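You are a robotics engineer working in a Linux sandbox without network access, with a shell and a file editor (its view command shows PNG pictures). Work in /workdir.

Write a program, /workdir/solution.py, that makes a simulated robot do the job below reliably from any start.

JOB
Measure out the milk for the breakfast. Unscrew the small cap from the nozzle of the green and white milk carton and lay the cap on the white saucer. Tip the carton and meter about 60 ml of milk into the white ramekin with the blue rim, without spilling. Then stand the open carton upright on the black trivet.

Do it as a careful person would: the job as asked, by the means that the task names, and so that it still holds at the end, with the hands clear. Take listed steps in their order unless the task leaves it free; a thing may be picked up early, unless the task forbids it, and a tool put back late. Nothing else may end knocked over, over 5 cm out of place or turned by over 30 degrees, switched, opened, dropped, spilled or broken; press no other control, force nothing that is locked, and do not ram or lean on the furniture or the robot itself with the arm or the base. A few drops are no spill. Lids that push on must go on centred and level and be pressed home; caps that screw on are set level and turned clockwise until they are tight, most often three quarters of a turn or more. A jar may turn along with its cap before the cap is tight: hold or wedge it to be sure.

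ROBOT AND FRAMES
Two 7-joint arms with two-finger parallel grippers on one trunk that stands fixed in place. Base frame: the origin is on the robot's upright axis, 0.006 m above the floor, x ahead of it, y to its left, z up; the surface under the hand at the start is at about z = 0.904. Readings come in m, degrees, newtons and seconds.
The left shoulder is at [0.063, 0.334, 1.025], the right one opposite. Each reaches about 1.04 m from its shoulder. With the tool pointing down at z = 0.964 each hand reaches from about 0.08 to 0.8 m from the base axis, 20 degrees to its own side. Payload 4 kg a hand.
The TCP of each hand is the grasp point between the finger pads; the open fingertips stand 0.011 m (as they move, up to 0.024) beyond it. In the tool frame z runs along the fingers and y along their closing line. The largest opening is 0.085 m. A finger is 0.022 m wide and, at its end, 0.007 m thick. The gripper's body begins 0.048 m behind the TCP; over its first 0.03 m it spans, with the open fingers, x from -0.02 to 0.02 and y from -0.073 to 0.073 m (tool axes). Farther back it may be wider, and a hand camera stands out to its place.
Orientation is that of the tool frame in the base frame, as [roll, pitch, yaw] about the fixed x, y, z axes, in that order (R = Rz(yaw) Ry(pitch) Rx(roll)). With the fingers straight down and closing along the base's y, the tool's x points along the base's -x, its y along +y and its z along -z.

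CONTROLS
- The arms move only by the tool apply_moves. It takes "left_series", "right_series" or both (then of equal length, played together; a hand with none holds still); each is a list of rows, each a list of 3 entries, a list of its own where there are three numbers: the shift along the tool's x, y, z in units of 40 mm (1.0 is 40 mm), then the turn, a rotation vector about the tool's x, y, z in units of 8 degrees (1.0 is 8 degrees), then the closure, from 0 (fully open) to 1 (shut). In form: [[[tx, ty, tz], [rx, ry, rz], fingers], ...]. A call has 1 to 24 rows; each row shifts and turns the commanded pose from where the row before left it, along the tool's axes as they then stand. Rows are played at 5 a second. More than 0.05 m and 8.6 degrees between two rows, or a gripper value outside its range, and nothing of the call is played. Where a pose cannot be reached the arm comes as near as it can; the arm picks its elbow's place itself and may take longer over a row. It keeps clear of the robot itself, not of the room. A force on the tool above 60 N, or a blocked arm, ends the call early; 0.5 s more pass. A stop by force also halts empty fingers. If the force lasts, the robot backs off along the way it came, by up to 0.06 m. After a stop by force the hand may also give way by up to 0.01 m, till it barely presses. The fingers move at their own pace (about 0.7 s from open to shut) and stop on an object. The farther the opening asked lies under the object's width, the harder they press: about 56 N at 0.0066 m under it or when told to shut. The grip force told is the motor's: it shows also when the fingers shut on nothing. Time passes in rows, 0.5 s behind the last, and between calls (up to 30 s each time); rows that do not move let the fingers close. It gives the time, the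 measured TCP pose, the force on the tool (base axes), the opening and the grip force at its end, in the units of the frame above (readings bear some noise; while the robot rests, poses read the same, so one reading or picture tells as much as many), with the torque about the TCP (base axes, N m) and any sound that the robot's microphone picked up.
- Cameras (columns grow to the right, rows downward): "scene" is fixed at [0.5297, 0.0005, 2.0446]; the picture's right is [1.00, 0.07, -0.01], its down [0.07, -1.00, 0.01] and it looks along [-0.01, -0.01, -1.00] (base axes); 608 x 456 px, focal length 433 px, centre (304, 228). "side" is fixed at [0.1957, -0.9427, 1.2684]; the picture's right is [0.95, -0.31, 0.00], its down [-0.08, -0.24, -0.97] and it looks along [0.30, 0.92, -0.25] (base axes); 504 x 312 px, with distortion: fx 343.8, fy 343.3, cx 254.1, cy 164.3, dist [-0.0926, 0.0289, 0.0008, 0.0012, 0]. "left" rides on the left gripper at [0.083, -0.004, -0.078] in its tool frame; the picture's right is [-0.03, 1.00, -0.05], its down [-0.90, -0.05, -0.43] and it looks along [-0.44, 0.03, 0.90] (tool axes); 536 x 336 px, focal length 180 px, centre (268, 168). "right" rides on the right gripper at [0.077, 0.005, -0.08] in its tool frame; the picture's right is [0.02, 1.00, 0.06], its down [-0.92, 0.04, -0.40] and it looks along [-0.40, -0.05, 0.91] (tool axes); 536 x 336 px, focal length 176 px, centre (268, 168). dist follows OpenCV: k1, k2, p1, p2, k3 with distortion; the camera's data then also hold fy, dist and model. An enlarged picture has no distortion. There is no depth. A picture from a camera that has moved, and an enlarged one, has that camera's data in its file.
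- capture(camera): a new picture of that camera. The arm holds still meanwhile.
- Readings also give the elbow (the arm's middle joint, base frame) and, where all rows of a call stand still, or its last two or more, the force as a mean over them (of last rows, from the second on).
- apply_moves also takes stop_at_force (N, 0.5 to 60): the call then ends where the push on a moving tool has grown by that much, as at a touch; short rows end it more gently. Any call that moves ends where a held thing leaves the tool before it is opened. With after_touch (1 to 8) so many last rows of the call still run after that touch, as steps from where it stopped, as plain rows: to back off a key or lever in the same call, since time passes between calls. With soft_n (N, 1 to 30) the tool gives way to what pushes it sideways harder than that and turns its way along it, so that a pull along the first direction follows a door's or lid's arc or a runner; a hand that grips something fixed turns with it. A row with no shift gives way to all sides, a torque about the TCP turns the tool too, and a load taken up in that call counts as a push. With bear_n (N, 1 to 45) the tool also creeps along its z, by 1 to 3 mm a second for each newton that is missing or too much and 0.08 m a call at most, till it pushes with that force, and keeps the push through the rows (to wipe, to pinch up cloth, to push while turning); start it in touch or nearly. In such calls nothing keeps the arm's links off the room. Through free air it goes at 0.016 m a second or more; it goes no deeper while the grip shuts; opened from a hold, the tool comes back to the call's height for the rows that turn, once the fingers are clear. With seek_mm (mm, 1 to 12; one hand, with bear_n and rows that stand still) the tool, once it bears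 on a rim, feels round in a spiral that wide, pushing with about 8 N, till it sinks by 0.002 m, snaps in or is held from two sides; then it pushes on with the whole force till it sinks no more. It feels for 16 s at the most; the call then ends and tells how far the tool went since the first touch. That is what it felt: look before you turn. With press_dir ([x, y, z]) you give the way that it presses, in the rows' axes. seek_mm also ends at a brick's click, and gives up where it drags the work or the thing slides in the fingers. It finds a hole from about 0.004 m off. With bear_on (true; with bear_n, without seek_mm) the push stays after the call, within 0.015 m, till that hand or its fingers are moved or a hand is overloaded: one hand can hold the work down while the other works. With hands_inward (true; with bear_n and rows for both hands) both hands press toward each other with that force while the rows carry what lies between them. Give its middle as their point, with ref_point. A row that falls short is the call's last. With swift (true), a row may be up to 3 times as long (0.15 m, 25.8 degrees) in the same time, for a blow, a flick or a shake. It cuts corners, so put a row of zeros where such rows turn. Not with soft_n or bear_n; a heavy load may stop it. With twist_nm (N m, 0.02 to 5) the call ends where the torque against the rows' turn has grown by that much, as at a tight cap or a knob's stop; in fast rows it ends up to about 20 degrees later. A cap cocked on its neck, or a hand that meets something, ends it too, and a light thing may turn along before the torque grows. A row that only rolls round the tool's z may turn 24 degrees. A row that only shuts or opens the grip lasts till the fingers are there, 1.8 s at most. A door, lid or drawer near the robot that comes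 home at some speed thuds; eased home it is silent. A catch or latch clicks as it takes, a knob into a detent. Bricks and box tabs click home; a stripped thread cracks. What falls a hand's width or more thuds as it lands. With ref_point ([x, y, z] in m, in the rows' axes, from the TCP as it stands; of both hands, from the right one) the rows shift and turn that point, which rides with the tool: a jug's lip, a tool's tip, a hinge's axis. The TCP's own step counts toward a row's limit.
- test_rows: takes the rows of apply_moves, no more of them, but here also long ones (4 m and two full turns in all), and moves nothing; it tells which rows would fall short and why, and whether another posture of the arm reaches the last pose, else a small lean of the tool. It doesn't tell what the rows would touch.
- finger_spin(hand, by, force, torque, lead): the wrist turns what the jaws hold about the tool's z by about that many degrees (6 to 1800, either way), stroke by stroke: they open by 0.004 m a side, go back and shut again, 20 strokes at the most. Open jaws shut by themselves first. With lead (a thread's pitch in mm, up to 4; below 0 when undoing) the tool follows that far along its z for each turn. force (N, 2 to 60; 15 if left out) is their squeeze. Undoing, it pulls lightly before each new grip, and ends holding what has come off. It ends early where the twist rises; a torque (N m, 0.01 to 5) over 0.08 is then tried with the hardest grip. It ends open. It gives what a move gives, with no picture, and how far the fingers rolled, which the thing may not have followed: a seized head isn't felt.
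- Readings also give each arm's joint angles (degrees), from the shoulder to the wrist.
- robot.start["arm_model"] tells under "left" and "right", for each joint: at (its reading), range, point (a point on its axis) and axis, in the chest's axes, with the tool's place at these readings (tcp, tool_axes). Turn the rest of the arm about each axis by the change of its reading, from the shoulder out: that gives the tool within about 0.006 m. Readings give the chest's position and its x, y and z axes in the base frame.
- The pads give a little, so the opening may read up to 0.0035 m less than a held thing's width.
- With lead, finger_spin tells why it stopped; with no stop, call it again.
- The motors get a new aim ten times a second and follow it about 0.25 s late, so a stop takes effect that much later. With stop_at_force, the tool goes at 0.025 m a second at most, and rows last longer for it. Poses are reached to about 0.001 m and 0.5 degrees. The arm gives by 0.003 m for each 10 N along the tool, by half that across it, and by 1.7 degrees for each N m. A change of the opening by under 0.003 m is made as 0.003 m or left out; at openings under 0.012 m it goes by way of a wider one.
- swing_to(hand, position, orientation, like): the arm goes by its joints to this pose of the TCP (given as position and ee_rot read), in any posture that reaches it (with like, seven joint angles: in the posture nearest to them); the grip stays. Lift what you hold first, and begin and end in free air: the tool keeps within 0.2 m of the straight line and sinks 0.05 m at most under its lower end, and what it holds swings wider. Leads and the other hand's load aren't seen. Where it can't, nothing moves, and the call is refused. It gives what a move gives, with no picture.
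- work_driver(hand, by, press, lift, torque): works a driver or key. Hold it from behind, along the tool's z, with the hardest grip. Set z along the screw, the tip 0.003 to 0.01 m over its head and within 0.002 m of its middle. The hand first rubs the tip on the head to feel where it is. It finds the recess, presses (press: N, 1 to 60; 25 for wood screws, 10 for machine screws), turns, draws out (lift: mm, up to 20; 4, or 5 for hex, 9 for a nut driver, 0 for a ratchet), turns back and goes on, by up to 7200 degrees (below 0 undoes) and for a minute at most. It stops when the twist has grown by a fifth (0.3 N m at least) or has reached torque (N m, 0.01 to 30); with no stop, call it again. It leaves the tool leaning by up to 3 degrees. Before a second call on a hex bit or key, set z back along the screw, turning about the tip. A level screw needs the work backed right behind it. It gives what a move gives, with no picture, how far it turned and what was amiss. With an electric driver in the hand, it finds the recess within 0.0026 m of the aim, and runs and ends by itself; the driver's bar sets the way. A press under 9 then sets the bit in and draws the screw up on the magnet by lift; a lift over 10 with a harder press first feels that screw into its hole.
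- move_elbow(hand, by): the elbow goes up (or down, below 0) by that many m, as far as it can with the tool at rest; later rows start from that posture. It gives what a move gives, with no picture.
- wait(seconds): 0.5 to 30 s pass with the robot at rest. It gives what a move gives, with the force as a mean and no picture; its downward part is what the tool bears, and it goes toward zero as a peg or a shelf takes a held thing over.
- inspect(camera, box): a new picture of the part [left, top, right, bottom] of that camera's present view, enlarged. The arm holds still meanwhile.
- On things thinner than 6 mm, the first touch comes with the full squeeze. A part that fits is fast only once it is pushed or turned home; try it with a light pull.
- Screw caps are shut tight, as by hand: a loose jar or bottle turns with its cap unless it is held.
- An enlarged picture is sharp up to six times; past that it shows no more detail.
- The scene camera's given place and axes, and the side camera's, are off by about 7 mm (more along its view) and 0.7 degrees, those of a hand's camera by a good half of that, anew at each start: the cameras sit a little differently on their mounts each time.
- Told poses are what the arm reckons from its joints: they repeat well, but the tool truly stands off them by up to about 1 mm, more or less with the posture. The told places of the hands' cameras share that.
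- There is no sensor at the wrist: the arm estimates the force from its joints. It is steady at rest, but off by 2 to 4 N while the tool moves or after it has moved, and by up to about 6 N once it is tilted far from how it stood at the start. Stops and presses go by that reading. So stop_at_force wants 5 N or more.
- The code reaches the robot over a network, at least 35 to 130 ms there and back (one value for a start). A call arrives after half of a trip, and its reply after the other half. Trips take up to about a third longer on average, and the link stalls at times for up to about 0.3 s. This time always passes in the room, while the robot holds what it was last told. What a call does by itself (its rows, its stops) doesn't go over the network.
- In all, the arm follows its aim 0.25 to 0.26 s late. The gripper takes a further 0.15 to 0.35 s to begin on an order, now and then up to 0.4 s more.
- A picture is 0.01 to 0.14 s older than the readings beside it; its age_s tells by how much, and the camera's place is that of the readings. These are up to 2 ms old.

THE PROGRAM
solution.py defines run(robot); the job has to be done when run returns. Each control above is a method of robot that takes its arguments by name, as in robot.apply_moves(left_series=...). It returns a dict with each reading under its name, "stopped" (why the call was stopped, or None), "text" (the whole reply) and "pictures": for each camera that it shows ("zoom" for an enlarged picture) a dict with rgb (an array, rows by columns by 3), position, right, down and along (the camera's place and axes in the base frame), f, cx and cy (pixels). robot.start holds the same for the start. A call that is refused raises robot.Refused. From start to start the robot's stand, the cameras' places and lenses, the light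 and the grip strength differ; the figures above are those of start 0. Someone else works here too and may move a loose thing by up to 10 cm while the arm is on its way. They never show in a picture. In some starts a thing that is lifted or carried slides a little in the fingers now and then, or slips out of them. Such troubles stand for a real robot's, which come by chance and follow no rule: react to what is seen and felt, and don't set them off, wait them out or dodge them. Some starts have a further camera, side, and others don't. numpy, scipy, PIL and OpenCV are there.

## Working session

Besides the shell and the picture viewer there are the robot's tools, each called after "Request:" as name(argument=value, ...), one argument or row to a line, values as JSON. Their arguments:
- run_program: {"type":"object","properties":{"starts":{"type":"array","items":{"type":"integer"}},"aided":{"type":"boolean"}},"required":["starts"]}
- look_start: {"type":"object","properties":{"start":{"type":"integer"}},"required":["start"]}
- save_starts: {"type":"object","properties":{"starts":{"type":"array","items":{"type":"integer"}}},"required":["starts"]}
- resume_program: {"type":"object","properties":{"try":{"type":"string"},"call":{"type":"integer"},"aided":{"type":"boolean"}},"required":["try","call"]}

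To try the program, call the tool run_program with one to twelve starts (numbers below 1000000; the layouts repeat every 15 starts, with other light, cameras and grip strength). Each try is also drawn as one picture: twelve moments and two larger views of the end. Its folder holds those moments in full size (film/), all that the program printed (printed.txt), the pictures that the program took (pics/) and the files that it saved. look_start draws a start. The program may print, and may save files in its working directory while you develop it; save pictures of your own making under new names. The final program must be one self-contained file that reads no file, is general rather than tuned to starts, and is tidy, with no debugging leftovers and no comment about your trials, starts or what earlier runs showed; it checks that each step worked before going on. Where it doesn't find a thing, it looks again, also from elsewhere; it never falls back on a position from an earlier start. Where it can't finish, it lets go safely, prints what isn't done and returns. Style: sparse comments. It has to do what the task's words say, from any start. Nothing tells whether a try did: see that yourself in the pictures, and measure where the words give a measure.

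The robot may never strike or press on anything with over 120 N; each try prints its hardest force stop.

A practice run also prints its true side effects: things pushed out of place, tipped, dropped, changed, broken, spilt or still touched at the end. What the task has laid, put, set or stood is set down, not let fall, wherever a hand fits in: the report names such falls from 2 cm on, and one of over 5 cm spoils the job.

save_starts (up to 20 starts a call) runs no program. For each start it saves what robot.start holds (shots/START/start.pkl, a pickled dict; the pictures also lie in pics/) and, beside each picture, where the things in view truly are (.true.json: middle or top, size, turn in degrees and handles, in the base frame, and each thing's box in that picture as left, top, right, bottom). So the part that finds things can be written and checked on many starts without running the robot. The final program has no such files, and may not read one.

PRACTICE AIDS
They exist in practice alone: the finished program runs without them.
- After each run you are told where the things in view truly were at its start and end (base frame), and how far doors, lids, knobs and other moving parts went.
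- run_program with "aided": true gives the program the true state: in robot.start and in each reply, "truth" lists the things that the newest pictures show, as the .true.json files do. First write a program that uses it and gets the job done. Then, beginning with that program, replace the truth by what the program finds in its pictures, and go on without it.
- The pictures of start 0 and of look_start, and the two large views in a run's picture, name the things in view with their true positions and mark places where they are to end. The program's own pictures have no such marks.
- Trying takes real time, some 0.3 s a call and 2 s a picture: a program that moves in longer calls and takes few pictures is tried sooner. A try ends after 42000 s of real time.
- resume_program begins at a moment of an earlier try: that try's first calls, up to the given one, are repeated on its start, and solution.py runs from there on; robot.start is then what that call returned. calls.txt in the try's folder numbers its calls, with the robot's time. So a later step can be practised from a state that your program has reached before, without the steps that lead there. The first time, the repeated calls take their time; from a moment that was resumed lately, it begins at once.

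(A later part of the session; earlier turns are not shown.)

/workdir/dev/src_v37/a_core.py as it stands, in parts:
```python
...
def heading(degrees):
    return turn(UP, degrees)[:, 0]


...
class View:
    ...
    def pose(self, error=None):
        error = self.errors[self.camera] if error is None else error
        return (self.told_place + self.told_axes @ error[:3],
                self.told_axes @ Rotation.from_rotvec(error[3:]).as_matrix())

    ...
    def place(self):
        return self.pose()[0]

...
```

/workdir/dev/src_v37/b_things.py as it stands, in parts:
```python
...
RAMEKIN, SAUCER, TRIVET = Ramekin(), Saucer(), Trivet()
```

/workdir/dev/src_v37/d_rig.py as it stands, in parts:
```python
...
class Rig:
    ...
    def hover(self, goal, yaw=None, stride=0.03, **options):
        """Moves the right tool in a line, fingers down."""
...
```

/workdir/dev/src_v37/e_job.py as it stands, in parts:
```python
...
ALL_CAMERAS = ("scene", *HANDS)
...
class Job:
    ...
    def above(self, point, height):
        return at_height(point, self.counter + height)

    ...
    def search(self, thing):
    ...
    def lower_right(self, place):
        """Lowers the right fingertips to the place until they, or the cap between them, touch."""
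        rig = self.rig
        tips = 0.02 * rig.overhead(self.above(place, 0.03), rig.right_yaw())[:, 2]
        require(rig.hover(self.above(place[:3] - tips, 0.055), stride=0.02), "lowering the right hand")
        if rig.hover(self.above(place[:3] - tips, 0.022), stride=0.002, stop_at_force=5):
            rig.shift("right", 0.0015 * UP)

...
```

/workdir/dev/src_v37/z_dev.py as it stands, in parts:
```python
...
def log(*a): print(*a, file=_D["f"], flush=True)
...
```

Request:
run_program(
  starts=[21,36,101,110,107,109,389023,99999,20,30,35,4],
)

```text
start 21: the program ran to its end; ended at 241 s after 184 calls; force stops 0; side effects: none; picture: runs/037_start21/film.png
truly, at the start (base frame, m): shelf stable milk carton middle [0.536, -0.166, 1.002], turned 5.0 degrees; blue-rimmed ramekin middle [0.586, 0.25, 0.94], turned 42.0 degrees; trivet middle [0.716, -0.057, 0.917], turned 23.0 degrees; lid middle [0.536, -0.166, 1.094], turned 5.0 degrees; sifter lid middle [0.33, 0.226, 0.958], turned -18.0 degrees; breakfast bowl middle [0.36, -0.006, 0.942], turned 5.0 degrees; spoon middle [0.388, -0.136, 0.917], turned 23.0 degrees; cinnamon shaker middle [0.33, 0.226, 0.932], turned -18.0 degrees; quarter-cup measure middle [0.477, 0.077, 0.92], turned 149.0 degrees; half-cup measure middle [0.462, 0.199, 0.925], turned -139.0 degrees; small plastic cup middle [0.542, 0.149, 0.927], turned -37.0 degrees; eggshell middle [0.37, 0.308, 0.922], turned -38.0 degrees; saucer middle [0.481, -0.327, 0.918], turned 10.0 degrees; glass measuring jug middle [0.284, 0.401, 0.956], turned -16.0 degrees; eggshell middle [0.503, 0.354, 0.93], turned 3.0 degrees; dish soap pump middle [0.658, -0.414, 1.067], slid to -0.0 (shut 0.0, open 0.013)
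truly, at the end (base frame, m): shelf stable milk carton middle [0.716, -0.055, 1.02], turned -39.0 degrees; blue-rimmed ramekin middle [0.586, 0.25, 0.94], turned 42.0 degrees; trivet middle [0.716, -0.057, 0.917], turned 23.0 degrees; quarter-cup measure middle [0.477, 0.077, 0.92], turned 149.0 degrees; small plastic cup middle [0.542, 0.149, 0.927], turned -37.0 degrees; half-cup measure middle [0.462, 0.199, 0.925], turned -139.0 degrees; breakfast bowl middle [0.36, -0.006, 0.942], turned 5.0 degrees; cane syrup bottle flip lid middle [0.887, -0.242, 1.071], turned to -0.0 degrees (shut 0.0, open 150.0); spoon middle [0.388, -0.136, 0.917], turned 23.0 degrees; kitchen scale middle [0.449, -0.842, 0.917], turned -65.0 degrees; cane syrup bottle middle [0.887, -0.242, 0.988], turned -179.0 degrees; sifter lid middle [0.33, 0.226, 0.958], turned -18.0 degrees; lid middle [0.481, -0.327, 0.92], turned -28.0 degrees; dish soap pump middle [0.658, -0.414, 1.067], slid to -0.0 (shut 0.0, open 0.013); saucer middle [0.481, -0.327, 0.918], turned 10.0 degrees; eggshell middle [0.503, 0.354, 0.93], turned 3.0 degrees
truly, parts that move: dish soap pump slides from 0 (shut) to 13 (open) mm: -0 at the start, -0 to -0 on the way, -0 at the end; cane syrup bottle flip lid turns from 0 (shut) to 150 (open) degrees: -0 at the start, -0 to -0 on the way, -0 at the end
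Done, with about 58 ml of milk in the ramekin.
real 1954 s, 105 pictures

start 36: the program ran to its end; ended at 202 s after 166 calls; force stops 0; side effects: none; picture: runs/037_start36/film.png
truly, at the start (base frame, m): shelf stable milk carton middle [0.535, -0.166, 1.002], turned 5.0 degrees; blue-rimmed ramekin middle [0.586, 0.25, 0.94], turned 42.0 degrees; trivet middle [0.716, -0.057, 0.917], turned 23.0 degrees; lid middle [0.535, -0.166, 1.094], turned 5.0 degrees; sifter lid middle [0.33, 0.226, 0.958], turned -18.0 degrees; cinnamon shaker middle [0.33, 0.226, 0.932], turned -18.0 degrees; breakfast bowl middle [0.36, -0.007, 0.942], turned 5.0 degrees; half-cup measure middle [0.462, 0.199, 0.925], turned -139.0 degrees; quarter-cup measure middle [0.477, 0.076, 0.92], turned 149.0 degrees; small plastic cup middle [0.542, 0.149, 0.927], turned -37.0 degrees; eggshell middle [0.37, 0.308, 0.922], turned -38.0 degrees; spoon middle [0.388, -0.136, 0.917], turned 23.0 degrees; glass measuring jug middle [0.284, 0.401, 0.956], turned -16.0 degrees; saucer middle [0.481, -0.327, 0.918], turned 10.0 degrees; eggshell middle [0.503, 0.353, 0.93], turned 3.0 degrees; dish soap pump middle [0.658, -0.414, 1.067], slid to -0.0 (shut 0.0, open 0.013)
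truly, at the end (base frame, m): shelf stable milk carton middle [0.716, -0.057, 1.02], turned -39.0 degrees; blue-rimmed ramekin middle [0.586, 0.25, 0.94], turned 42.0 degrees; trivet middle [0.716, -0.057, 0.917], turned 23.0 degrees; quarter-cup measure middle [0.477, 0.076, 0.92], turned 149.0 degrees; small plastic cup middle [0.542, 0.149, 0.927], turned -37.0 degrees; half-cup measure middle [0.462, 0.199, 0.925], turned -139.0 degrees; breakfast bowl middle [0.36, -0.007, 0.942], turned 5.0 degrees; spoon middle [0.388, -0.136, 0.917], turned 23.0 degrees; cane syrup bottle flip lid middle [0.887, -0.242, 1.071], turned to -0.0 degrees (shut 0.0, open 150.0); cane syrup bottle middle [0.887, -0.243, 0.988], turned -179.0 degrees; kitchen scale middle [0.448, -0.842, 0.917], turned -65.0 degrees; sifter lid middle [0.33, 0.226, 0.958], turned -18.0 degrees; dish soap pump middle [0.658, -0.414, 1.067], slid to -0.0 (shut 0.0, open 0.013); eggshell middle [0.503, 0.353, 0.93], turned 3.0 degrees; cinnamon shaker middle [0.33, 0.226, 0.932], turned -18.0 degrees; lid middle [0.481, -0.326, 0.92], turned -30.0 degrees
truly, parts that move: dish soap pump slides from 0 (shut) to 13 (open) mm: -0 at the start, -0 to -0 on the way, -0 at the end; cane syrup bottle flip lid turns from 0 (shut) to 150 (open) degrees: -0 at the start, -0 to -0 on the way, -0 at the end
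Done, with about 58 ml of milk in the ramekin.
real 1855 s, 94 pictures

start 101: the program ran to its end; ended at 231 s after 176 calls; force stops 0; side effects: none; picture: runs/037_start101/film.png
truly, at the start (base frame, m): shelf stable milk carton middle [0.548, -0.192, 1.004], turned 1.0 degrees; blue-rimmed ramekin middle [0.637, 0.192, 0.941], turned 34.0 degrees; trivet middle [0.464, -0.368, 0.919], turned -13.0 degrees; lid middle [0.548, -0.192, 1.096], turned 1.0 degrees; breakfast bowl middle [0.383, -0.022, 0.943], turned 1.0 degrees; quarter-cup measure middle [0.504, 0.054, 0.921], turned 146.0 degrees; sifter lid middle [0.332, 0.151, 0.959], turned -25.0 degrees; small plastic cup middle [0.564, 0.106, 0.928], turned -20.0 degrees; half-cup measure middle [0.497, 0.177, 0.926], turned -142.0 degrees; cinnamon shaker middle [0.332, 0.151, 0.933], turned -25.0 degrees; spoon middle [0.428, -0.168, 0.918], turned 43.0 degrees; glass measuring jug middle [0.367, 0.303, 0.957], turned -21.0 degrees; eggshell middle [0.526, 0.287, 0.923], turned 23.0 degrees; eggshell middle [0.498, 0.329, 0.931], turned 0.0 degrees; saucer middle [0.736, -0.084, 0.92], turned 16.0 degrees
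truly, at the end (base frame, m): shelf stable milk carton middle [0.465, -0.368, 1.022], turned -50.0 degrees; blue-rimmed ramekin middle [0.637, 0.192, 0.941], turned 34.0 degrees; trivet middle [0.464, -0.368, 0.919], turned -13.0 degrees; spoon middle [0.428, -0.168, 0.918], turned 43.0 degrees; kitchen scale tare button middle [0.33, -0.792, 0.929], slid to -0.0 (shut 0.0, open 0.002); breakfast bowl middle [0.383, -0.022, 0.943], turned 1.0 degrees; kitchen scale middle [0.432, -0.796, 0.919], turned -124.0 degrees; quarter-cup measure middle [0.504, 0.054, 0.921], turned 146.0 degrees
truly, parts that move: kitchen scale tare button slides from 0 (shut) to 2 (open) mm: -0 at the start, -0 to -0 on the way, -0 at the end
Done, with about 59 ml of milk in the ramekin.
real 2053 s, 103 pictures

start 110: the program ran to its end; ended at 222 s after 175 calls; force stops 0; side effects: none; picture: runs/037_start110/film.png
truly, at the start (base frame, m): shelf stable milk carton middle [0.569, -0.214, 1.002], turned -1.0 degrees; blue-rimmed ramekin middle [0.667, 0.188, 0.94], turned 29.0 degrees; trivet middle [0.753, -0.11, 0.917], turned -12.0 degrees; sifter lid middle [0.373, 0.218, 0.958], turned 35.0 degrees; lid middle [0.569, -0.214, 1.094], turned -1.0 degrees; cinnamon shaker middle [0.373, 0.218, 0.932], turned 35.0 degrees; spoon middle [0.41, -0.206, 0.917], turned 44.0 degrees; breakfast bowl middle [0.412, -0.036, 0.942], turned -1.0 degrees; eggshell middle [0.468, 0.258, 0.921], turned 18.0 degrees; half-cup measure middle [0.536, 0.157, 0.925], turned -145.0 degrees; quarter-cup measure middle [0.537, 0.034, 0.92], turned 143.0 degrees; glass measuring jug middle [0.379, 0.362, 0.956], turned 44.0 degrees; small plastic cup middle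 [0.607, 0.078, 0.927], turned -13.0 degrees; eggshell middle [0.545, 0.309, 0.931], turned -3.0 degrees; saucer middle [0.493, -0.407, 0.918], turned -3.0 degrees
truly, at the end (base frame, m): shelf stable milk carton middle [0.756, -0.113, 1.02], turned -40.0 degrees; blue-rimmed ramekin middle [0.667, 0.188, 0.94], turned 29.0 degrees; trivet middle [0.753, -0.11, 0.917], turned -12.0 degrees; small plastic cup middle [0.607, 0.078, 0.927], turned -13.0 degrees; quarter-cup measure middle [0.537, 0.034, 0.92], turned 143.0 degrees; cane syrup bottle flip lid middle [0.583, -0.594, 1.072], turned to -0.0 degrees (shut 0.0, open 150.0); half-cup measure middle [0.536, 0.157, 0.925], turned -145.0 degrees; breakfast bowl middle [0.412, -0.036, 0.942], turned -1.0 degrees; cane syrup bottle middle [0.582, -0.594, 0.988], turned 130.0 degrees; dish soap pump middle [0.795, 0.306, 1.067], slid to -0.0 (shut 0.0, open 0.013); spoon middle [0.41, -0.206, 0.917], turned 44.0 degrees; lid middle [0.493, -0.408, 0.92], turned -33.0 degrees; saucer middle [0.493, -0.407, 0.918], turned -3.0 degrees; bag of trail mix middle [0.872, -0.338, 1.003], turned 84.0 degrees; dish soap middle [0.788, 0.313, 0.977], turned 136.0 degrees; kitchen scale middle [0.421, -0.885, 0.917], turned -59.0 degrees
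truly, parts that move: cane syrup bottle flip lid turns from 0 (shut) to 150 (open) degrees: -0 at the start, -0 to -0 on the way, -0 at the end; dish soap pump slides from 0 (shut) to 13 (open) mm: -0 at the start, -0 to -0 on the way, -0 at the end
Done, with about 58 ml of milk in the ramekin.
real 1956 s, 103 pictures

start 107: the program ran to its end; ended at 205 s after 174 calls; force stops 0; side effects: none; picture: runs/037_start107/film.png
truly, at the start (base frame, m): shelf stable milk carton middle [0.528, -0.227, 1.004], turned -5.0 degrees; blue-rimmed ramekin middle [0.658, 0.186, 0.941], turned 10.0 degrees; trivet middle [0.469, -0.4, 0.919], turned 5.0 degrees; lid middle [0.528, -0.227, 1.096], turned -5.0 degrees; sifter lid middle [0.342, 0.127, 0.96], turned 29.0 degrees; quarter-cup measure middle [0.51, 0.022, 0.922], turned 140.0 degrees; breakfast bowl middle [0.381, -0.041, 0.944], turned -5.0 degrees; small plastic cup middle [0.566, 0.067, 0.928], turned -17.0 degrees; spoon middle [0.385, -0.174, 0.918], turned 23.0 degrees; half-cup measure middle [0.515, 0.145, 0.926], turned -148.0 degrees; cinnamon shaker middle [0.342, 0.127, 0.933], turned 29.0 degrees; eggshell middle [0.498, 0.236, 0.923], turned -35.0 degrees; eggshell middle [0.532, 0.297, 0.931], turned -6.0 degrees; glass measuring jug middle [0.355, 0.363, 0.957], turned 61.0 degrees; saucer middle [0.736, -0.157, 0.92], turned 0.0 degrees
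truly, at the end (base frame, m): shelf stable milk carton middle [0.47, -0.4, 1.022], turned -50.0 degrees; blue-rimmed ramekin middle [0.658, 0.186, 0.941], turned 10.0 degrees; trivet middle [0.47, -0.401, 0.919], turned 5.0 degrees; spoon middle [0.385, -0.174, 0.918], turned 23.0 degrees; breakfast bowl middle [0.381, -0.041, 0.944], turned -5.0 degrees; kitchen scale middle [0.341, -0.87, 0.919], turned -78.0 degrees; quarter-cup measure middle [0.51, 0.022, 0.922], turned 140.0 degrees; apple middle [0.624, -0.649, 0.941], turned 42.0 degrees; lid middle [0.736, -0.158, 0.922], turned 155.0 degrees; saucer middle [0.736, -0.157, 0.92], turned 0.0 degrees
truly, parts that move: kitchen scale tare button slides from 0 (shut) to 2 (open) mm: -0 at the start, -0 to -0 on the way, -0 at the end
Done, with about 60 ml of milk in the ramekin.
real 1952 s, 101 pictures

start 109: the program ran to its end; ended at 205 s after 174 calls; force stops 0; side effects: none; picture: runs/037_start109/film.png
truly, at the start (base frame, m): shelf stable milk carton middle [0.557, -0.172, 1.007], turned 5.0 degrees; blue-rimmed ramekin middle [0.624, 0.229, 0.944], turned 39.0 degrees; trivet middle [0.493, -0.362, 0.921], turned 13.0 degrees; breakfast bowl middle [0.38, -0.013, 0.946], turned 5.0 degrees; sifter lid middle [0.348, 0.207, 0.963], turned 37.0 degrees; lid middle [0.557, -0.172, 1.099], turned 5.0 degrees; cinnamon shaker middle [0.348, 0.207, 0.936], turned 37.0 degrees; quarter-cup measure middle [0.496, 0.071, 0.924], turned 150.0 degrees; half-cup measure middle [0.48, 0.193, 0.929], turned -138.0 degrees; small plastic cup middle [0.587, 0.139, 0.931], turned -37.0 degrees; spoon middle [0.416, -0.159, 0.921], turned 45.0 degrees; glass measuring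 jug middle [0.348, 0.333, 0.96], turned 9.0 degrees; eggshell middle [0.489, 0.31, 0.926], turned 12.0 degrees; eggshell middle [0.471, 0.345, 0.935], turned 5.0 degrees
truly, at the end (base frame, m): shelf stable milk carton middle [0.494, -0.363, 1.024], turned -49.0 degrees; blue-rimmed ramekin middle [0.624, 0.229, 0.944], turned 39.0 degrees; trivet middle [0.493, -0.362, 0.921], turned 13.0 degrees; spoon middle [0.416, -0.159, 0.921], turned 45.0 degrees; breakfast bowl middle [0.38, -0.013, 0.946], turned 5.0 degrees; quarter-cup measure middle [0.496, 0.071, 0.924], turned 150.0 degrees; kitchen scale middle [0.504, -0.835, 0.922], turned -83.0 degrees
truly, parts that move: cane syrup bottle flip lid turns from 0 (shut) to 150 (open) degrees: -0 at the start, -0 to -0 on the way, -0 at the end; kitchen scale tare button slides from 0 (shut) to 2 (open) mm: -0 at the start, -0 to -0 on the way, -0 at the end
Done, with about 58 ml of milk in the ramekin.
real 1758 s, 102 pictures

start 389023: the program ran to its end; ended at 232 s after 178 calls; force stops 0; side effects: none; picture: runs/037_start389023/film.png
truly, at the start (base frame, m): shelf stable milk carton middle [0.553, -0.284, 1.011], turned -6.0 degrees; blue-rimmed ramekin middle [0.698, 0.108, 0.948], turned 30.0 degrees; trivet middle [0.776, -0.18, 0.926], turned 11.0 degrees; sifter lid middle [0.378, 0.112, 0.967], turned 13.0 degrees; breakfast bowl middle [0.411, -0.094, 0.95], turned -6.0 degrees; cinnamon shaker middle [0.378, 0.112, 0.94], turned 13.0 degrees; quarter-cup measure middle [0.542, -0.034, 0.928], turned 138.0 degrees; glass measuring jug middle [0.41, 0.238, 0.964], turned 24.0 degrees; half-cup measure middle [0.551, 0.089, 0.933], turned -150.0 degrees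; lid middle [0.553, -0.284, 1.103], turned -6.0 degrees; eggshell middle [0.538, 0.18, 0.93], turned 15.0 degrees; spoon middle [0.416, -0.253, 0.925], turned 29.0 degrees; small plastic cup middle [0.646, -0.017, 0.935], turned 34.0 degrees; kitchen scale middle [0.333, -0.881, 0.926], turned -74.0 degrees; eggshell middle [0.572, 0.239, 0.938], turned -7.0 degrees; saucer middle [0.496, -0.448, 0.927], turned -8.0 degrees
truly, at the end (base frame, m): shelf stable milk carton middle [0.777, -0.18, 1.028], turned -43.0 degrees; blue-rimmed ramekin middle [0.698, 0.108, 0.948], turned 30.0 degrees; trivet middle [0.776, -0.18, 0.926], turned 11.0 degrees; small plastic cup middle [0.646, -0.017, 0.935], turned 34.0 degrees; quarter-cup measure middle [0.542, -0.034, 0.928], turned 138.0 degrees; half-cup measure middle [0.551, 0.089, 0.933], turned -150.0 degrees; breakfast bowl middle [0.411, -0.094, 0.95], turned -6.0 degrees; dish soap pump middle [0.893, -0.412, 1.075], slid to -0.0 (shut 0.0, open 0.013); lid middle [0.496, -0.449, 0.929], turned 131.0 degrees; spoon middle [0.416, -0.253, 0.925], turned 29.0 degrees; saucer middle [0.496, -0.448, 0.927], turned -8.0 degrees; kitchen scale middle [0.333, -0.881, 0.926], turned -74.0 degrees; eggshell middle [0.538, 0.18, 0.93], turned 15.0 degrees; dish soap middle [0.884, -0.416, 0.985], turned -158.0 degrees; sifter lid middle [0.378, 0.112, 0.967], turned 13.0 degrees; eggshell middle [0.572, 0.239, 0.938], turned -7.0 degrees
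truly, parts that move: dish soap pump slides from 0 (shut) to 13 (open) mm: -0 at the start, -0 to -0 on the way, -0 at the end
Done, with about 63 ml of milk in the ramekin.
real 1970 s, 106 pictures

start 99999: the program ran to its end; ended at 222 s after 170 calls; force stops 0; side effects: none; picture: runs/037_start99999/film.png
truly, at the start (base frame, m): shelf stable milk carton middle [0.579, -0.14, 1.001], turned 2.0 degrees; blue-rimmed ramekin middle [0.657, 0.276, 0.938], turned 6.0 degrees; trivet middle [0.762, -0.014, 0.917], turned -8.0 degrees; lid middle [0.579, -0.14, 1.093], turned 2.0 degrees; sifter lid middle [0.389, 0.275, 0.957], turned -26.0 degrees; breakfast bowl middle [0.411, 0.027, 0.941], turned 2.0 degrees; cinnamon shaker middle [0.389, 0.275, 0.93], turned -26.0 degrees; spoon middle [0.431, -0.142, 0.915], turned -35.0 degrees; quarter-cup measure middle [0.531, 0.105, 0.919], turned 147.0 degrees; half-cup measure middle [0.521, 0.228, 0.923], turned -141.0 degrees; saucer middle [0.506, -0.31, 0.917], turned 12.0 degrees; small plastic cup middle [0.583, 0.152, 0.925], turned -15.0 degrees; eggshell middle [0.482, 0.329, 0.92], turned -1.0 degrees; glass measuring jug middle [0.375, 0.429, 0.954], turned -15.0 degrees; eggshell middle [0.52, 0.38, 0.928], turned 1.0 degrees
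truly, at the end (base frame, m): shelf stable milk carton middle [0.763, -0.014, 1.02], turned -35.0 degrees; blue-rimmed ramekin middle [0.657, 0.276, 0.938], turned 6.0 degrees; trivet middle [0.762, -0.014, 0.917], turned -8.0 degrees; quarter-cup measure middle [0.531, 0.105, 0.919], turned 147.0 degrees; small plastic cup middle [0.583, 0.152, 0.925], turned -15.0 degrees; kitchen scale tare button middle [0.366, -0.752, 0.926], slid to -0.0 (shut 0.0, open 0.002); half-cup measure middle [0.521, 0.228, 0.923], turned -141.0 degrees; breakfast bowl middle [0.411, 0.027, 0.941], turned 2.0 degrees; kitchen scale middle [0.466, -0.731, 0.916], turned -111.0 degrees; dish soap pump middle [1.014, -0.06, 1.066], slid to -0.0 (shut 0.0, open 0.013); spoon middle [0.431, -0.142, 0.915], turned -35.0 degrees; cane syrup bottle flip lid middle [0.964, -0.209, 1.074], turned to -0.0 degrees (shut 0.0, open 150.0); dish soap middle [1.007, -0.067, 0.976], turned -136.0 degrees; sifter lid middle [0.389, 0.275, 0.957], turned -26.0 degrees; eggshell middle [0.482, 0.329, 0.92], turned -1.0 degrees; cane syrup bottle middle [0.964, -0.209, 0.988], turned 34.0 degrees
truly, parts that move: cane syrup bottle flip lid turns from 0 (shut) to 150 (open) degrees: -0 at the start, -0 to -0 on the way, -0 at the end; dish soap pump slides from 0 (shut) to 13 (open) mm: -0 at the start, -0 to -0 on the way, -0 at the end; kitchen scale tare button slides from 0 (shut) to 2 (open) mm: -0 at the start, -0 to -0 on the way, -0 at the end
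Done, with about 60 ml of milk in the ramekin.
real 2003 s, 98 pictures

start 20: the program ran to its end; ended at 213 s after 168 calls; force stops 0; side effects: none; picture: runs/037_start20/film.png
truly, at the start (base frame, m): shelf stable milk carton middle [0.569, -0.214, 1.002], turned -1.0 degrees; blue-rimmed ramekin middle [0.667, 0.188, 0.94], turned 29.0 degrees; trivet middle [0.753, -0.11, 0.917], turned -12.0 degrees; lid middle [0.569, -0.214, 1.094], turned -1.0 degrees; breakfast bowl middle [0.412, -0.036, 0.942], turned -1.0 degrees; sifter lid middle [0.373, 0.218, 0.958], turned 35.0 degrees; cinnamon shaker middle [0.373, 0.218, 0.932], turned 35.0 degrees; quarter-cup measure middle [0.537, 0.034, 0.92], turned 143.0 degrees; spoon middle [0.41, -0.205, 0.917], turned 44.0 degrees; half-cup measure middle [0.536, 0.157, 0.925], turned -145.0 degrees; eggshell middle [0.468, 0.258, 0.921], turned 18.0 degrees; small plastic cup middle [0.607, 0.078, 0.927], turned -13.0 degrees; glass measuring jug middle [0.379, 0.362, 0.956], turned 44.0 degrees; eggshell middle [0.545, 0.309, 0.931], turned -3.0 degrees; saucer middle [0.493, -0.407, 0.918], turned -3.0 degrees
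truly, at the end (base frame, m): shelf stable milk carton middle [0.752, -0.11, 1.02], turned -40.0 degrees; blue-rimmed ramekin middle [0.667, 0.188, 0.94], turned 29.0 degrees; trivet middle [0.753, -0.11, 0.917], turned -12.0 degrees; quarter-cup measure middle [0.537, 0.034, 0.92], turned 143.0 degrees; small plastic cup middle [0.607, 0.078, 0.927], turned -13.0 degrees; cane syrup bottle flip lid middle [0.583, -0.594, 1.072], turned to -0.0 degrees (shut 0.0, open 150.0); half-cup measure middle [0.536, 0.157, 0.925], turned -145.0 degrees; breakfast bowl middle [0.412, -0.036, 0.942], turned -1.0 degrees; dish soap pump middle [0.795, 0.306, 1.067], slid to -0.0 (shut 0.0, open 0.013); cane syrup bottle middle [0.582, -0.594, 0.988], turned 130.0 degrees; spoon middle [0.41, -0.205, 0.917], turned 44.0 degrees; lid middle [0.493, -0.408, 0.92], turned 144.0 degrees; saucer middle [0.493, -0.407, 0.918], turned -3.0 degrees; bag of trail mix middle [0.872, -0.338, 1.003], turned 84.0 degrees; dish soap middle [0.788, 0.313, 0.977], turned 136.0 degrees; kitchen scale middle [0.421, -0.885, 0.917], turned -59.0 degrees
truly, parts that move: dish soap pump slides from 0 (shut) to 13 (open) mm: -0 at the start, -0 to -0 on the way, -0 at the end; cane syrup bottle flip lid turns from 0 (shut) to 150 (open) degrees: -0 at the start, -0 to -0 on the way, -0 at the end
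Done, with about 58 ml of milk in the ramekin.
real 1976 s, 98 pictures

start 30: the program ran to its end; ended at 216 s after 184 calls; force stops 0; side effects: none; picture: runs/037_start30/film.png
truly, at the start (base frame, m): shelf stable milk carton middle [0.583, -0.146, 0.998], turned 4.0 degrees; blue-rimmed ramekin middle [0.658, 0.253, 0.935], turned 33.0 degrees; trivet middle [0.517, -0.341, 0.912], turned -15.0 degrees; sifter lid middle [0.394, 0.217, 0.953], turned 18.0 degrees; lid middle [0.583, -0.146, 1.09], turned 4.0 degrees; breakfast bowl middle [0.41, 0.016, 0.937], turned 4.0 degrees; cinnamon shaker middle [0.394, 0.217, 0.927], turned 18.0 degrees; quarter-cup measure middle [0.527, 0.098, 0.915], turned 148.0 degrees; half-cup measure middle [0.514, 0.221, 0.92], turned -139.0 degrees; spoon middle [0.432, -0.107, 0.912], turned 25.0 degrees; eggshell middle [0.468, 0.294, 0.917], turned 7.0 degrees; small plastic cup middle [0.607, 0.154, 0.922], turned 43.0 degrees; glass measuring jug middle [0.349, 0.41, 0.951], turned 18.0 degrees; eggshell middle [0.526, 0.368, 0.926], turned -31.0 degrees
truly, at the end (base frame, m): shelf stable milk carton middle [0.516, -0.34, 1.014], turned -50.0 degrees; blue-rimmed ramekin middle [0.658, 0.253, 0.935], turned 33.0 degrees; trivet middle [0.517, -0.341, 0.912], turned -15.0 degrees; spoon middle [0.432, -0.107, 0.912], turned 25.0 degrees; breakfast bowl middle [0.41, 0.016, 0.937], turned 4.0 degrees; kitchen scale middle [0.519, -0.775, 0.913], turned -84.0 degrees; bag of trail mix middle [0.775, -0.417, 0.999], turned 33.0 degrees; quarter-cup measure middle [0.527, 0.098, 0.915], turned 148.0 degrees
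truly, parts that move: kitchen scale tare button slides from 0 (shut) to 2 (open) mm: -0 at the start, -0 to -0 on the way, -0 at the end
Done, with about 58 ml of milk in the ramekin.
real 1871 s, 109 pictures

start 35: the program ran to its end; ended at 229 s after 173 calls; force stops 0; side effects: none; picture: runs/037_start35/film.png
truly, at the start (base frame, m): shelf stable milk carton middle [0.569, -0.214, 1.002], turned -1.0 degrees; blue-rimmed ramekin middle [0.667, 0.188, 0.94], turned 29.0 degrees; trivet middle [0.753, -0.11, 0.917], turned -12.0 degrees; lid middle [0.569, -0.214, 1.094], turned -1.0 degrees; breakfast bowl middle [0.412, -0.036, 0.942], turned -1.0 degrees; sifter lid middle [0.373, 0.218, 0.958], turned 35.0 degrees; spoon middle [0.41, -0.205, 0.917], turned 44.0 degrees; cinnamon shaker middle [0.373, 0.218, 0.932], turned 35.0 degrees; quarter-cup measure middle [0.537, 0.034, 0.92], turned 143.0 degrees; half-cup measure middle [0.536, 0.157, 0.925], turned -145.0 degrees; eggshell middle [0.468, 0.258, 0.921], turned 18.0 degrees; small plastic cup middle [0.607, 0.078, 0.927], turned -13.0 degrees; saucer middle [0.493, -0.407, 0.918], turned -3.0 degrees; glass measuring jug middle [0.379, 0.362, 0.956], turned 44.0 degrees; eggshell middle [0.545, 0.309, 0.931], turned -3.0 degrees
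truly, at the end (base frame, m): shelf stable milk carton middle [0.752, -0.11, 1.02], turned -42.0 degrees; blue-rimmed ramekin middle [0.667, 0.188, 0.94], turned 29.0 degrees; trivet middle [0.753, -0.11, 0.917], turned -12.0 degrees; quarter-cup measure middle [0.537, 0.034, 0.92], turned 143.0 degrees; small plastic cup middle [0.607, 0.078, 0.927], turned -13.0 degrees; cane syrup bottle flip lid middle [0.583, -0.594, 1.072], turned to -0.0 degrees (shut 0.0, open 150.0); half-cup measure middle [0.536, 0.157, 0.925], turned -145.0 degrees; breakfast bowl middle [0.412, -0.036, 0.942], turned -1.0 degrees; cane syrup bottle middle [0.582, -0.594, 0.988], turned 130.0 degrees; dish soap pump middle [0.795, 0.306, 1.067], slid to -0.0 (shut 0.0, open 0.013); spoon middle [0.41, -0.205, 0.917], turned 44.0 degrees; lid middle [0.493, -0.406, 0.92], turned -31.0 degrees; saucer middle [0.493, -0.407, 0.918], turned -3.0 degrees; bag of trail mix middle [0.872, -0.338, 1.003], turned 84.0 degrees; dish soap middle [0.788, 0.313, 0.977], turned 136.0 degrees; kitchen scale middle [0.421, -0.885, 0.917], turned -59.0 degrees
truly, parts that move: cane syrup bottle flip lid turns from 0 (shut) to 150 (open) degrees: -0 at the start, -0 to -0 on the way, -0 at the end; dish soap pump slides from 0 (shut) to 13 (open) mm: -0 at the start, -0 to -0 on the way, -0 at the end
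Done, with about 58 ml of milk in the ramekin.
real 1902 s, 103 pictures

start 4: the program ran to its end; ended at 222 s after 189 calls; force stops 0; side effects: none; picture: runs/037_start4/film.png
truly, at the start (base frame, m): shelf stable milk carton middle [0.557, -0.172, 1.007], turned 5.0 degrees; blue-rimmed ramekin middle [0.624, 0.228, 0.944], turned 39.0 degrees; trivet middle [0.492, -0.363, 0.921], turned 13.0 degrees; lid middle [0.557, -0.172, 1.099], turned 5.0 degrees; quarter-cup measure middle [0.496, 0.071, 0.924], turned 149.0 degrees; breakfast bowl middle [0.38, -0.014, 0.946], turned 5.0 degrees; sifter lid middle [0.348, 0.207, 0.963], turned 37.0 degrees; spoon middle [0.416, -0.159, 0.921], turned 45.0 degrees; small plastic cup middle [0.587, 0.139, 0.931], turned -37.0 degrees; half-cup measure middle [0.48, 0.193, 0.929], turned -138.0 degrees; cinnamon shaker middle [0.348, 0.207, 0.936], turned 37.0 degrees; eggshell middle [0.489, 0.31, 0.926], turned 12.0 degrees; glass measuring jug middle [0.348, 0.333, 0.96], turned 9.0 degrees; saucer middle [0.732, -0.042, 0.923], turned 3.0 degrees; eggshell middle [0.471, 0.345, 0.935], turned 5.0 degrees
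truly, at the end (base frame, m): shelf stable milk carton middle [0.494, -0.363, 1.024], turned -50.0 degrees; blue-rimmed ramekin middle [0.624, 0.228, 0.944], turned 39.0 degrees; trivet middle [0.492, -0.363, 0.921], turned 13.0 degrees; spoon middle [0.416, -0.159, 0.921], turned 45.0 degrees; breakfast bowl middle [0.38, -0.014, 0.946], turned 5.0 degrees; quarter-cup measure middle [0.496, 0.071, 0.924], turned 149.0 degrees; kitchen scale middle [0.503, -0.836, 0.922], turned -83.0 degrees
truly, parts that move: cane syrup bottle flip lid turns from 0 (shut) to 150 (open) degrees: -0 at the start, -0 to -0 on the way, -0 at the end; kitchen scale tare button slides from 0 (shut) to 2 (open) mm: -0 at the start, -0 to -0 on the way, -0 at the end
Done, with about 59 ml of milk in the ramekin.
real 1994 s, 113 pictures
```

```bash
cd /workdir && cp -r src dev/src_v37 && for d in runs/037_*; do echo $d $(grep -h "^bite" $d/log.txt | tr '\n' ';') "| watch min q" $(grep -h "^watch" $d/log.txt | sed 's/.* q \([0-9.-]*\) .*/\1/' | sort -n | head -1) first $(grep -h "^watch" $d/log.txt | head -1 | sed 's/.* q //') "| hold min q" $(grep -h "^hold" $d/log.txt | sed 's/.* q \([0-9.-]*\).*/\1/' | sort -n | head -1) slipped $(grep -c SLIPPED $d/log.txt) "| gauge" $(grep -h "^gauge" $d/log.txt | awk '{print $2}' | tr '\n' ' '); grep -ho -i -E "(sound|crack|thud|stopped)[^;]*" $d/log.txt | cut -c1-70 | sort | uniq -c; done
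```

```text
runs/037_start101 bite 0.06 0.0576 18.7; | watch min q 0.48 first 0.55 seen 0.88 | hold min q 0.74 slipped 0 | gauge 0.0 25.1 41.6 53.4 59.3
      1 stopped in row 16 (right hand): the force on the tool changed by as mu
      1 stopped in row 8 (left hand): the force on the tool changed by as much
      1 stopped: it has come off its thread and is still held
runs/037_start107 bite 0.06 0.0583 20.7; | watch min q 0.61 first 0.63 seen 0.82 | hold min q 0.73 slipped 0 | gauge 0.0 0.0 40.4 54.5 60.4
      1 stopped in row 15 (right hand): the force on the tool changed by as mu
      1 stopped in row 8 (left hand): the force on the tool changed by as much
      1 stopped: it has come off its thread and is still held
runs/037_start109 bite 0.06 0.0583 33.1; | watch min q 0.55 first 0.57 seen 0.89 | hold min q 0.70 slipped 0 | gauge 0.0 32.2 47.5 58.1
      1 stopped in row 15 (right hand): the force on the tool changed by as mu
      1 stopped in row 8 (left hand): the force on the tool changed by as much
      1 stopped: it has come off its thread and is still held
runs/037_start110 bite 0.06 0.0569 8.3;bite 5.2 0.0559 10.4;bite 6.2 0.0552 19.1; | watch min q 0.60 first 0.60 seen 0.46 | hold min q 0.75 slipped 0 | gauge 0.0 12.2 29.8 47.5 58.1
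      1 stopped in row 17 (right hand): the force on the tool changed by as mu
      1 stopped in row 3 (left hand): the held thing left the tool
      1 stopped in row 8 (left hand): the force on the tool changed by as much
      1 stopped in row 9 (left hand): the held thing left the tool
      1 stopped: it has come off its thread and is still held
runs/037_start20 bite 0.06 0.0584 26.9; | watch min q 0.65 first 0.68 seen 0.88 | hold min q 0.72 slipped 0 | gauge 0.0 0.0 32.2 47.5 58.1
      1 stopped in row 15 (right hand): the force on the tool changed by as mu
      1 stopped in row 9 (left hand): the force on the tool changed by as much
      1 stopped: it has come off its thread and is still held
runs/037_start21 bite 0.06 0.0577 17.1; | watch min q 0.59 first 0.59 seen 0.81 | hold min q 0.68 slipped 0 | gauge 0.0 18.1 32.2 48.7 58.1
      1 stopped in row 15 (right hand): the force on the tool changed by as mu
      1 stopped in row 7 (left hand): the force on the tool changed by as much
      1 stopped: it has come off its thread and is still held
runs/037_start30 bite 0.06 0.0595 9.5;bite 5.2 0.0592 12.8;bite 6.2 0.0592 16.6; | watch min q 0.56 first 0.58 seen 0.92 | hold min q 0.73 slipped 0 | gauge 0.0 0.0 32.2 47.5 58.1
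      1 stopped in row 14 (right hand): the force on the tool changed by as mu
      1 stopped in row 9 (left hand): the force on the tool changed by as much
      1 stopped: it has come off its thread and is still held
runs/037_start35 bite 0.06 0.0588 30.4; | watch min q 0.50 first 0.53 seen 0.69 | hold min q 0.78 slipped 0 | gauge 0.0 20.4 32.2 47.5 58.1
      1 stopped in row 6 (right hand): the force on the tool changed by as muc
      1 stopped in row 8 (left hand): the force on the tool changed by as much
      1 stopped: it has come off its thread and is still held
runs/037_start36 bite 0.06 0.0571 11.9;bite 5.2 0.0564 19.0; | watch min q 0.60 first 0.60 seen 0.77 | hold min q 0.76 slipped 0 | gauge 0.0 19.3 32.2 46.3 58.1
      1 stopped in row 16 (right hand): the force on the tool changed by as mu
      1 stopped in row 7 (left hand): the force on the tool changed by as much
      1 stopped: it has come off its thread and is still held
runs/037_start389023 bite 0.06 0.0584 27.0; | watch min q 0.50 first 0.54 seen 0.97 | hold min q 0.74 slipped 0 | gauge 0.0 11.0 31.0 53.4 62.8
      1 stopped in row 10 (left hand): the force on the tool changed by as muc
      1 stopped in row 17 (right hand): the force on the tool changed by as mu
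      1 stopped: it has come off its thread and is still held
runs/037_start4 bite 0.06 0.0588 12.6;bite 5.2 0.0588 14.5;bite 6.2 0.0584 18.5; | watch min q 0.52 first 0.55 seen 0.89 | hold min q 0.68 slipped 0 | gauge 0.0 21.6 36.9 51.0 59.3
      1 stopped in row 16 (right hand): the force on the tool changed by as mu
      1 stopped in row 8 (left hand): the force on the tool changed by as much
      1 stopped: it has come off its thread and is still held
runs/037_start99999 bite 0.06 0.0584 24.6; | watch min q 0.48 first 0.48 seen 0.61 | hold min q 0.63 slipped 0 | gauge 0.0 0.0 36.9 53.4 60.4
      1 stopped in row 16 (right hand): the force on the tool changed by as mu
      1 stopped in row 6 (left hand): the force on the tool changed by as much
      1 stopped: it has come off its thread and is still held
```

```bash
cd /workdir && cat dev/t26.py | head -40
```

```text
exec(open('/workdir/dev/off.py').read())
G=pickle.load(open('dev/walls.pkl','rb')); rows=[]
keys=[tuple(map(int,a.split('/'))) for a in sys.argv[1:]]
keys=[k for q in keys for k in G if k[:len(q)]==q]
for k in keys:
    o=[]
    L=G[k][1:]; L=L if len(L)<=4 else [L[0],L[1],L[-2],L[-1]] if len(L)>5 else L[-4:]
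    for d in L:
        w=Wall.__new__(Wall); w.__dict__.update(d); m=w.milk(); y=int(round((float(w.debug.split()[1])-12)*4))
        im=d['im'].astype(np.float32); a=im[80:185]; im=np.clip((im-a.mean())*1.6+140,0,255).astype(np.uint8)
        im[y,:14]=im[y,-14:]=(0,0,255); im=cv2.resize(im[80:185],(190,105),interpolation=cv2.INTER_AREA)
        cv2.putText(im,'%d/%d %.0f'%(*k,m),(30,10),0,.38,(0,255,255)); o.append(im)
    rows.append(np.hstack(o+[o[0]*0]*(4-len(o))))
if len(rows)%2: rows.append(rows[0]*0)
cv2.imwrite('dev/o.png',np.vstack([np.hstack([a,a[:,:8]*0,b]) for a,b in zip(rows[::2],rows[1::2])]))
```

```bash
cd /workdir && grep -n -B4 -A5 "held thing left" runs/037_start110/log.txt | cut -c1-210; echo; grep -n -B2 -A5 "stopped in row 6 (right" runs/037_start35/log.txt | cut -c1-230; grep "^calibrate" runs/037_start35/log.txt | cut -c1-60
```

```text
27-confirm carton right [ 0.5714 -0.2137  1.0856 -2.7987] q 0.93 seen 0.24 
28-#41 near_carton l t67.3 (2s) [ 0.5498 -0.214   1.0335] F [-1.1, -0.9, -0.4] w 0.0852 0.1 [ 61  58 -20  80 -64 -88  46]
29-#42 close_on_carton l t68.9 (1s) [ 0.5497 -0.214   1.0333] F [-1.1, -0.8, -0.3] w 0.0672 0.0 [ 61  58 -20  80 -64 -88  46]
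30-#43 close_on_carton l t70.4 (2s) [ 0.5497 -0.214   1.0333] F [-1.1, -0.9, -0.5] w 0.0612 0.1 [ 61  58 -20  80 -64 -88  46]
31:#44 close_on_carton l t72.5 (3s) [ 0.5494 -0.2136  1.0335] F [-1.0, -0.9, -0.3] w 0.066 0.2 [ 61  58 -20  80 -64 -88  46] stopped in row 9 (left hand): the held thing left the tool; the commanded pose is now
32-#45 close_on_carton l t73.6 (2s) [ 0.5492 -0.2139  1.0334] F [-1.2, -1.0, -0.1] w 0.0569 8.3 [ 61  58 -20  80 -64 -88  46]
33-bite 0.06 0.0569 8.3
34:#46 close_on_carton l t75.5 (3s) [ 0.549  -0.214   1.0335] F [-1.4, -0.8, -0.5] w 0.0559 10.4 [ 61  58 -20  80 -64 -88  46] stopped in row 3 (left hand): the held thing left the tool; the commanded pose is n
35-bite 5.2 0.0559 10.4
36-#47 close_on_carton l t77.0 (3s) [ 0.5488 -0.214   1.0335] F [-1.6, -0.8, -0.7] w 0.0552 19.1 [ 61  58 -20  80 -64 -88  46]
37-bite 6.2 0.0552 19.1
38-hold [0.0199 0.0002 0.053  0.47  ] q 0.79 
39-   capped 0.98

53-confirm saucer right [ 0.4927 -0.4057  0.9284  0.0754] q 0.78 seen 0.81 
54-#63 lower_right r t117.9 (4s) [ 0.4936 -0.4054  0.9644] F [1.1, 2.1, -0.5] w 0.0269 42.2 [-15  22  -7  94   3  64 -98]
55:#64 lower_right r t119.7 (3s) [ 0.4936 -0.4053  0.9573] F [0.9, 0.4, -0.5] w 0.0269 42.4 [-15  23  -7  95   3  62 -98] stopped in row 6 (right hand): the force on the tool changed by as much as was asked; the commanded pose now
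56-#65 lower_right r t120.8 (2s) [ 0.4938 -0.4055  0.9586] F [0.2, 0.5, -1.7] w 0.0269 42.1 [-15  23  -7  95   3  62 -98]
57-#66 lay_cap r t122.4 (3s) [ 0.4938 -0.4055  0.9586] F [-0.4, 0.9, -0.4] w 0.0417 0.0 [-15  23  -7  95   3  62 -98]
58-#67 lay_cap r t124.2 (3s) [ 0.4926 -0.4057  1.0103] F [0.0, 0.1, 0.1] w 0.0417 0.1 [-15  20  -7  89   2  71 -97]
59-confirm cap right [ 0.493  -0.4044  0.9184  0.0754] q 0.99 seen 1.00 
60-confirm saucer right [ 0.492  -0.4059  0.9284  0.0754] q 0.84 seen 0.79 
calibrate 553 0.19 0.909790367582864 [-0.   0.2 -0.4 -0.1 -0
calibrate 972 0.14 0.9093802573803892 [-0.   0.3 -0.3  0.1 -
```

```bash
cd /workdir && python3 - <<'EOF'
import glob,re
for key in ('lower_right r','set_down l'):
    out=[]
    for f in sorted(glob.glob('runs/0[123]*_*/log.txt')):
        L=open(f).read().split('\n'); c=[float(l.split()[3]) for l in L if l.startswith('calibrate') and len(l.split())>3 and re.match(r'0\.[89]',l.split()[3])]
        if not c or int(f[5:8])<17: continue
        for l in L:
            if key in l and 'stopped' in l:
                z=float(re.search(r'\[([^\]]*)\]',l).group(1).split()[2]); out.append('%s/%s:%.1f(r%s)'%(f[6:8],f.split('start')[1].split('/')[0],(z-c[-1])*1000,re.search(r'row (\d+)',l).group(1)))
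    print(key,' '.join(out))
EOF
grep -h "^let go" runs/037_*/log.txt | awk '{printf "%.1f ", $NF*1000}'
```

```text
lower_right r 17/25:32.1(r16) 17/30:36.3(r15) 17/31:32.5(r15) 17/32:33.3(r16) 17/33:31.3(r16) 17/34:33.6(r16) 17/35:31.6(r16) 17/36:31.6(r15) 17/38:34.2(r15) 17/39:31.4(r16) 18/15:35.1(r15) 18/16:29.7(r17) 18/18:30.5(r16) 18/19:34.3(r16) 18/23:31.7(r17) 18/23:31.7(r16) 18/23:32.2(r16) 18/23:53.3(r4) 18/23:36.5(r13) 18/24:33.4(r15) 18/24:33.9(r15) 18/43:31.5(r16) 18/44:33.1(r15) 27/17:31.0(r17) 27/18:30.4(r17) 27/20:31.7(r16) 27/21:32.4(r15) 27/23:31.0(r17) 27/36:33.5(r15) 37/101:33.9(r16) 37/107:33.3(r15) 37/109:34.3(r15) 37/110:31.7(r17) 37/20:31.3(r15) 37/21:32.0(r15) 37/30:36.4(r14) 37/35:47.9(r6) 37/36:32.4(r16) 37/389023:29.5(r17) 37/4:33.2(r16) 37/99999:32.0(r16)
set_down l 17/25:134.2(r9) 17/30:159.8(r8) 17/30:141.8(r8) 17/30:143.4(r8) 17/31:137.3(r8) 17/32:136.9(r8) 17/33:139.2(r8) 17/34:131.9(r9) 17/35:140.7(r8) 17/36:141.9(r8) 17/38:130.6(r8) 17/38:151.7(r8) 17/39:135.1(r7) 18/15:136.6(r9) 18/16:145.4(r10) 18/17:117.5(r9) 18/19:135.2(r8) 18/20:115.3(r9) 18/23:122.7(r8) 18/24:133.6(r9) 18/43:132.4(r9) 18/44:133.6(r8) 27/17:138.2(r8) 27/18:136.8(r7) 27/20:115.3(r9) 27/21:136.8(r8) 27/23:138.4(r8) 27/36:141.4(r8) 37/101:144.6(r8) 37/107:137.9(r8) 37/109:131.4(r8) 37/110:144.8(r8) 37/20:132.3(r9) 37/21:153.7(r7) 37/30:131.6(r9) 37/35:138.3(r8) 37/36:141.8(r7) 37/389023:135.9(r10) 37/4:141.9(r8) 37/99999:138.7(r6)
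18.1 18.2 17.7 17.8 16.7 18.6 17.3 18.4 18.8 17.3 17.3 19.2 
```

```bash
cd /workdir && python3 - <<'EOF'
import sys,re; sys.path.insert(0,'dev'); from sub import sub
sub('e_job.py','''        if rig.hover(self.above(place[:3] - tips, 0.022), stride=0.002, stop_at_force=5):
            rig.shift''','''        for force in (5, 9):  # a stop high up may be no more than a jump of the force estimate
            touched = rig.hover(self.above(place[:3] - tips, 0.022), stride=0.002, stop_at_force=force)
            if rig.pose("right")[0][2] < self.counter + 0.037:
                break
        if touched:
            rig.shift''')
EOF
cat > dev/x_moved.py <<'EOF'


_locate = Job.locate
def _fake_locate(self, thing, cameras=ALL_CAMERAS):
    import sys
    s = _locate(self, thing, cameras)
    if thing is RAMEKIN and sys._getframe(1).f_code.co_name == "pour":
        k = self.__dict__["_k"] = self.__dict__.get("_k", 0) + 1
        a = (self.counter * 1e7) % 360
        if k <= 3:
            d = np.r_[(0.06, 0.02, 0.011)[k - 1] * heading(a + 120 * k), 0]
            log("FAKE", d); self.states[thing] = s = s + d
    return s
Job.locate = _fake_locate
EOF
dev/mk.sh dev/x_moved.py
```

```text
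(no output)
```

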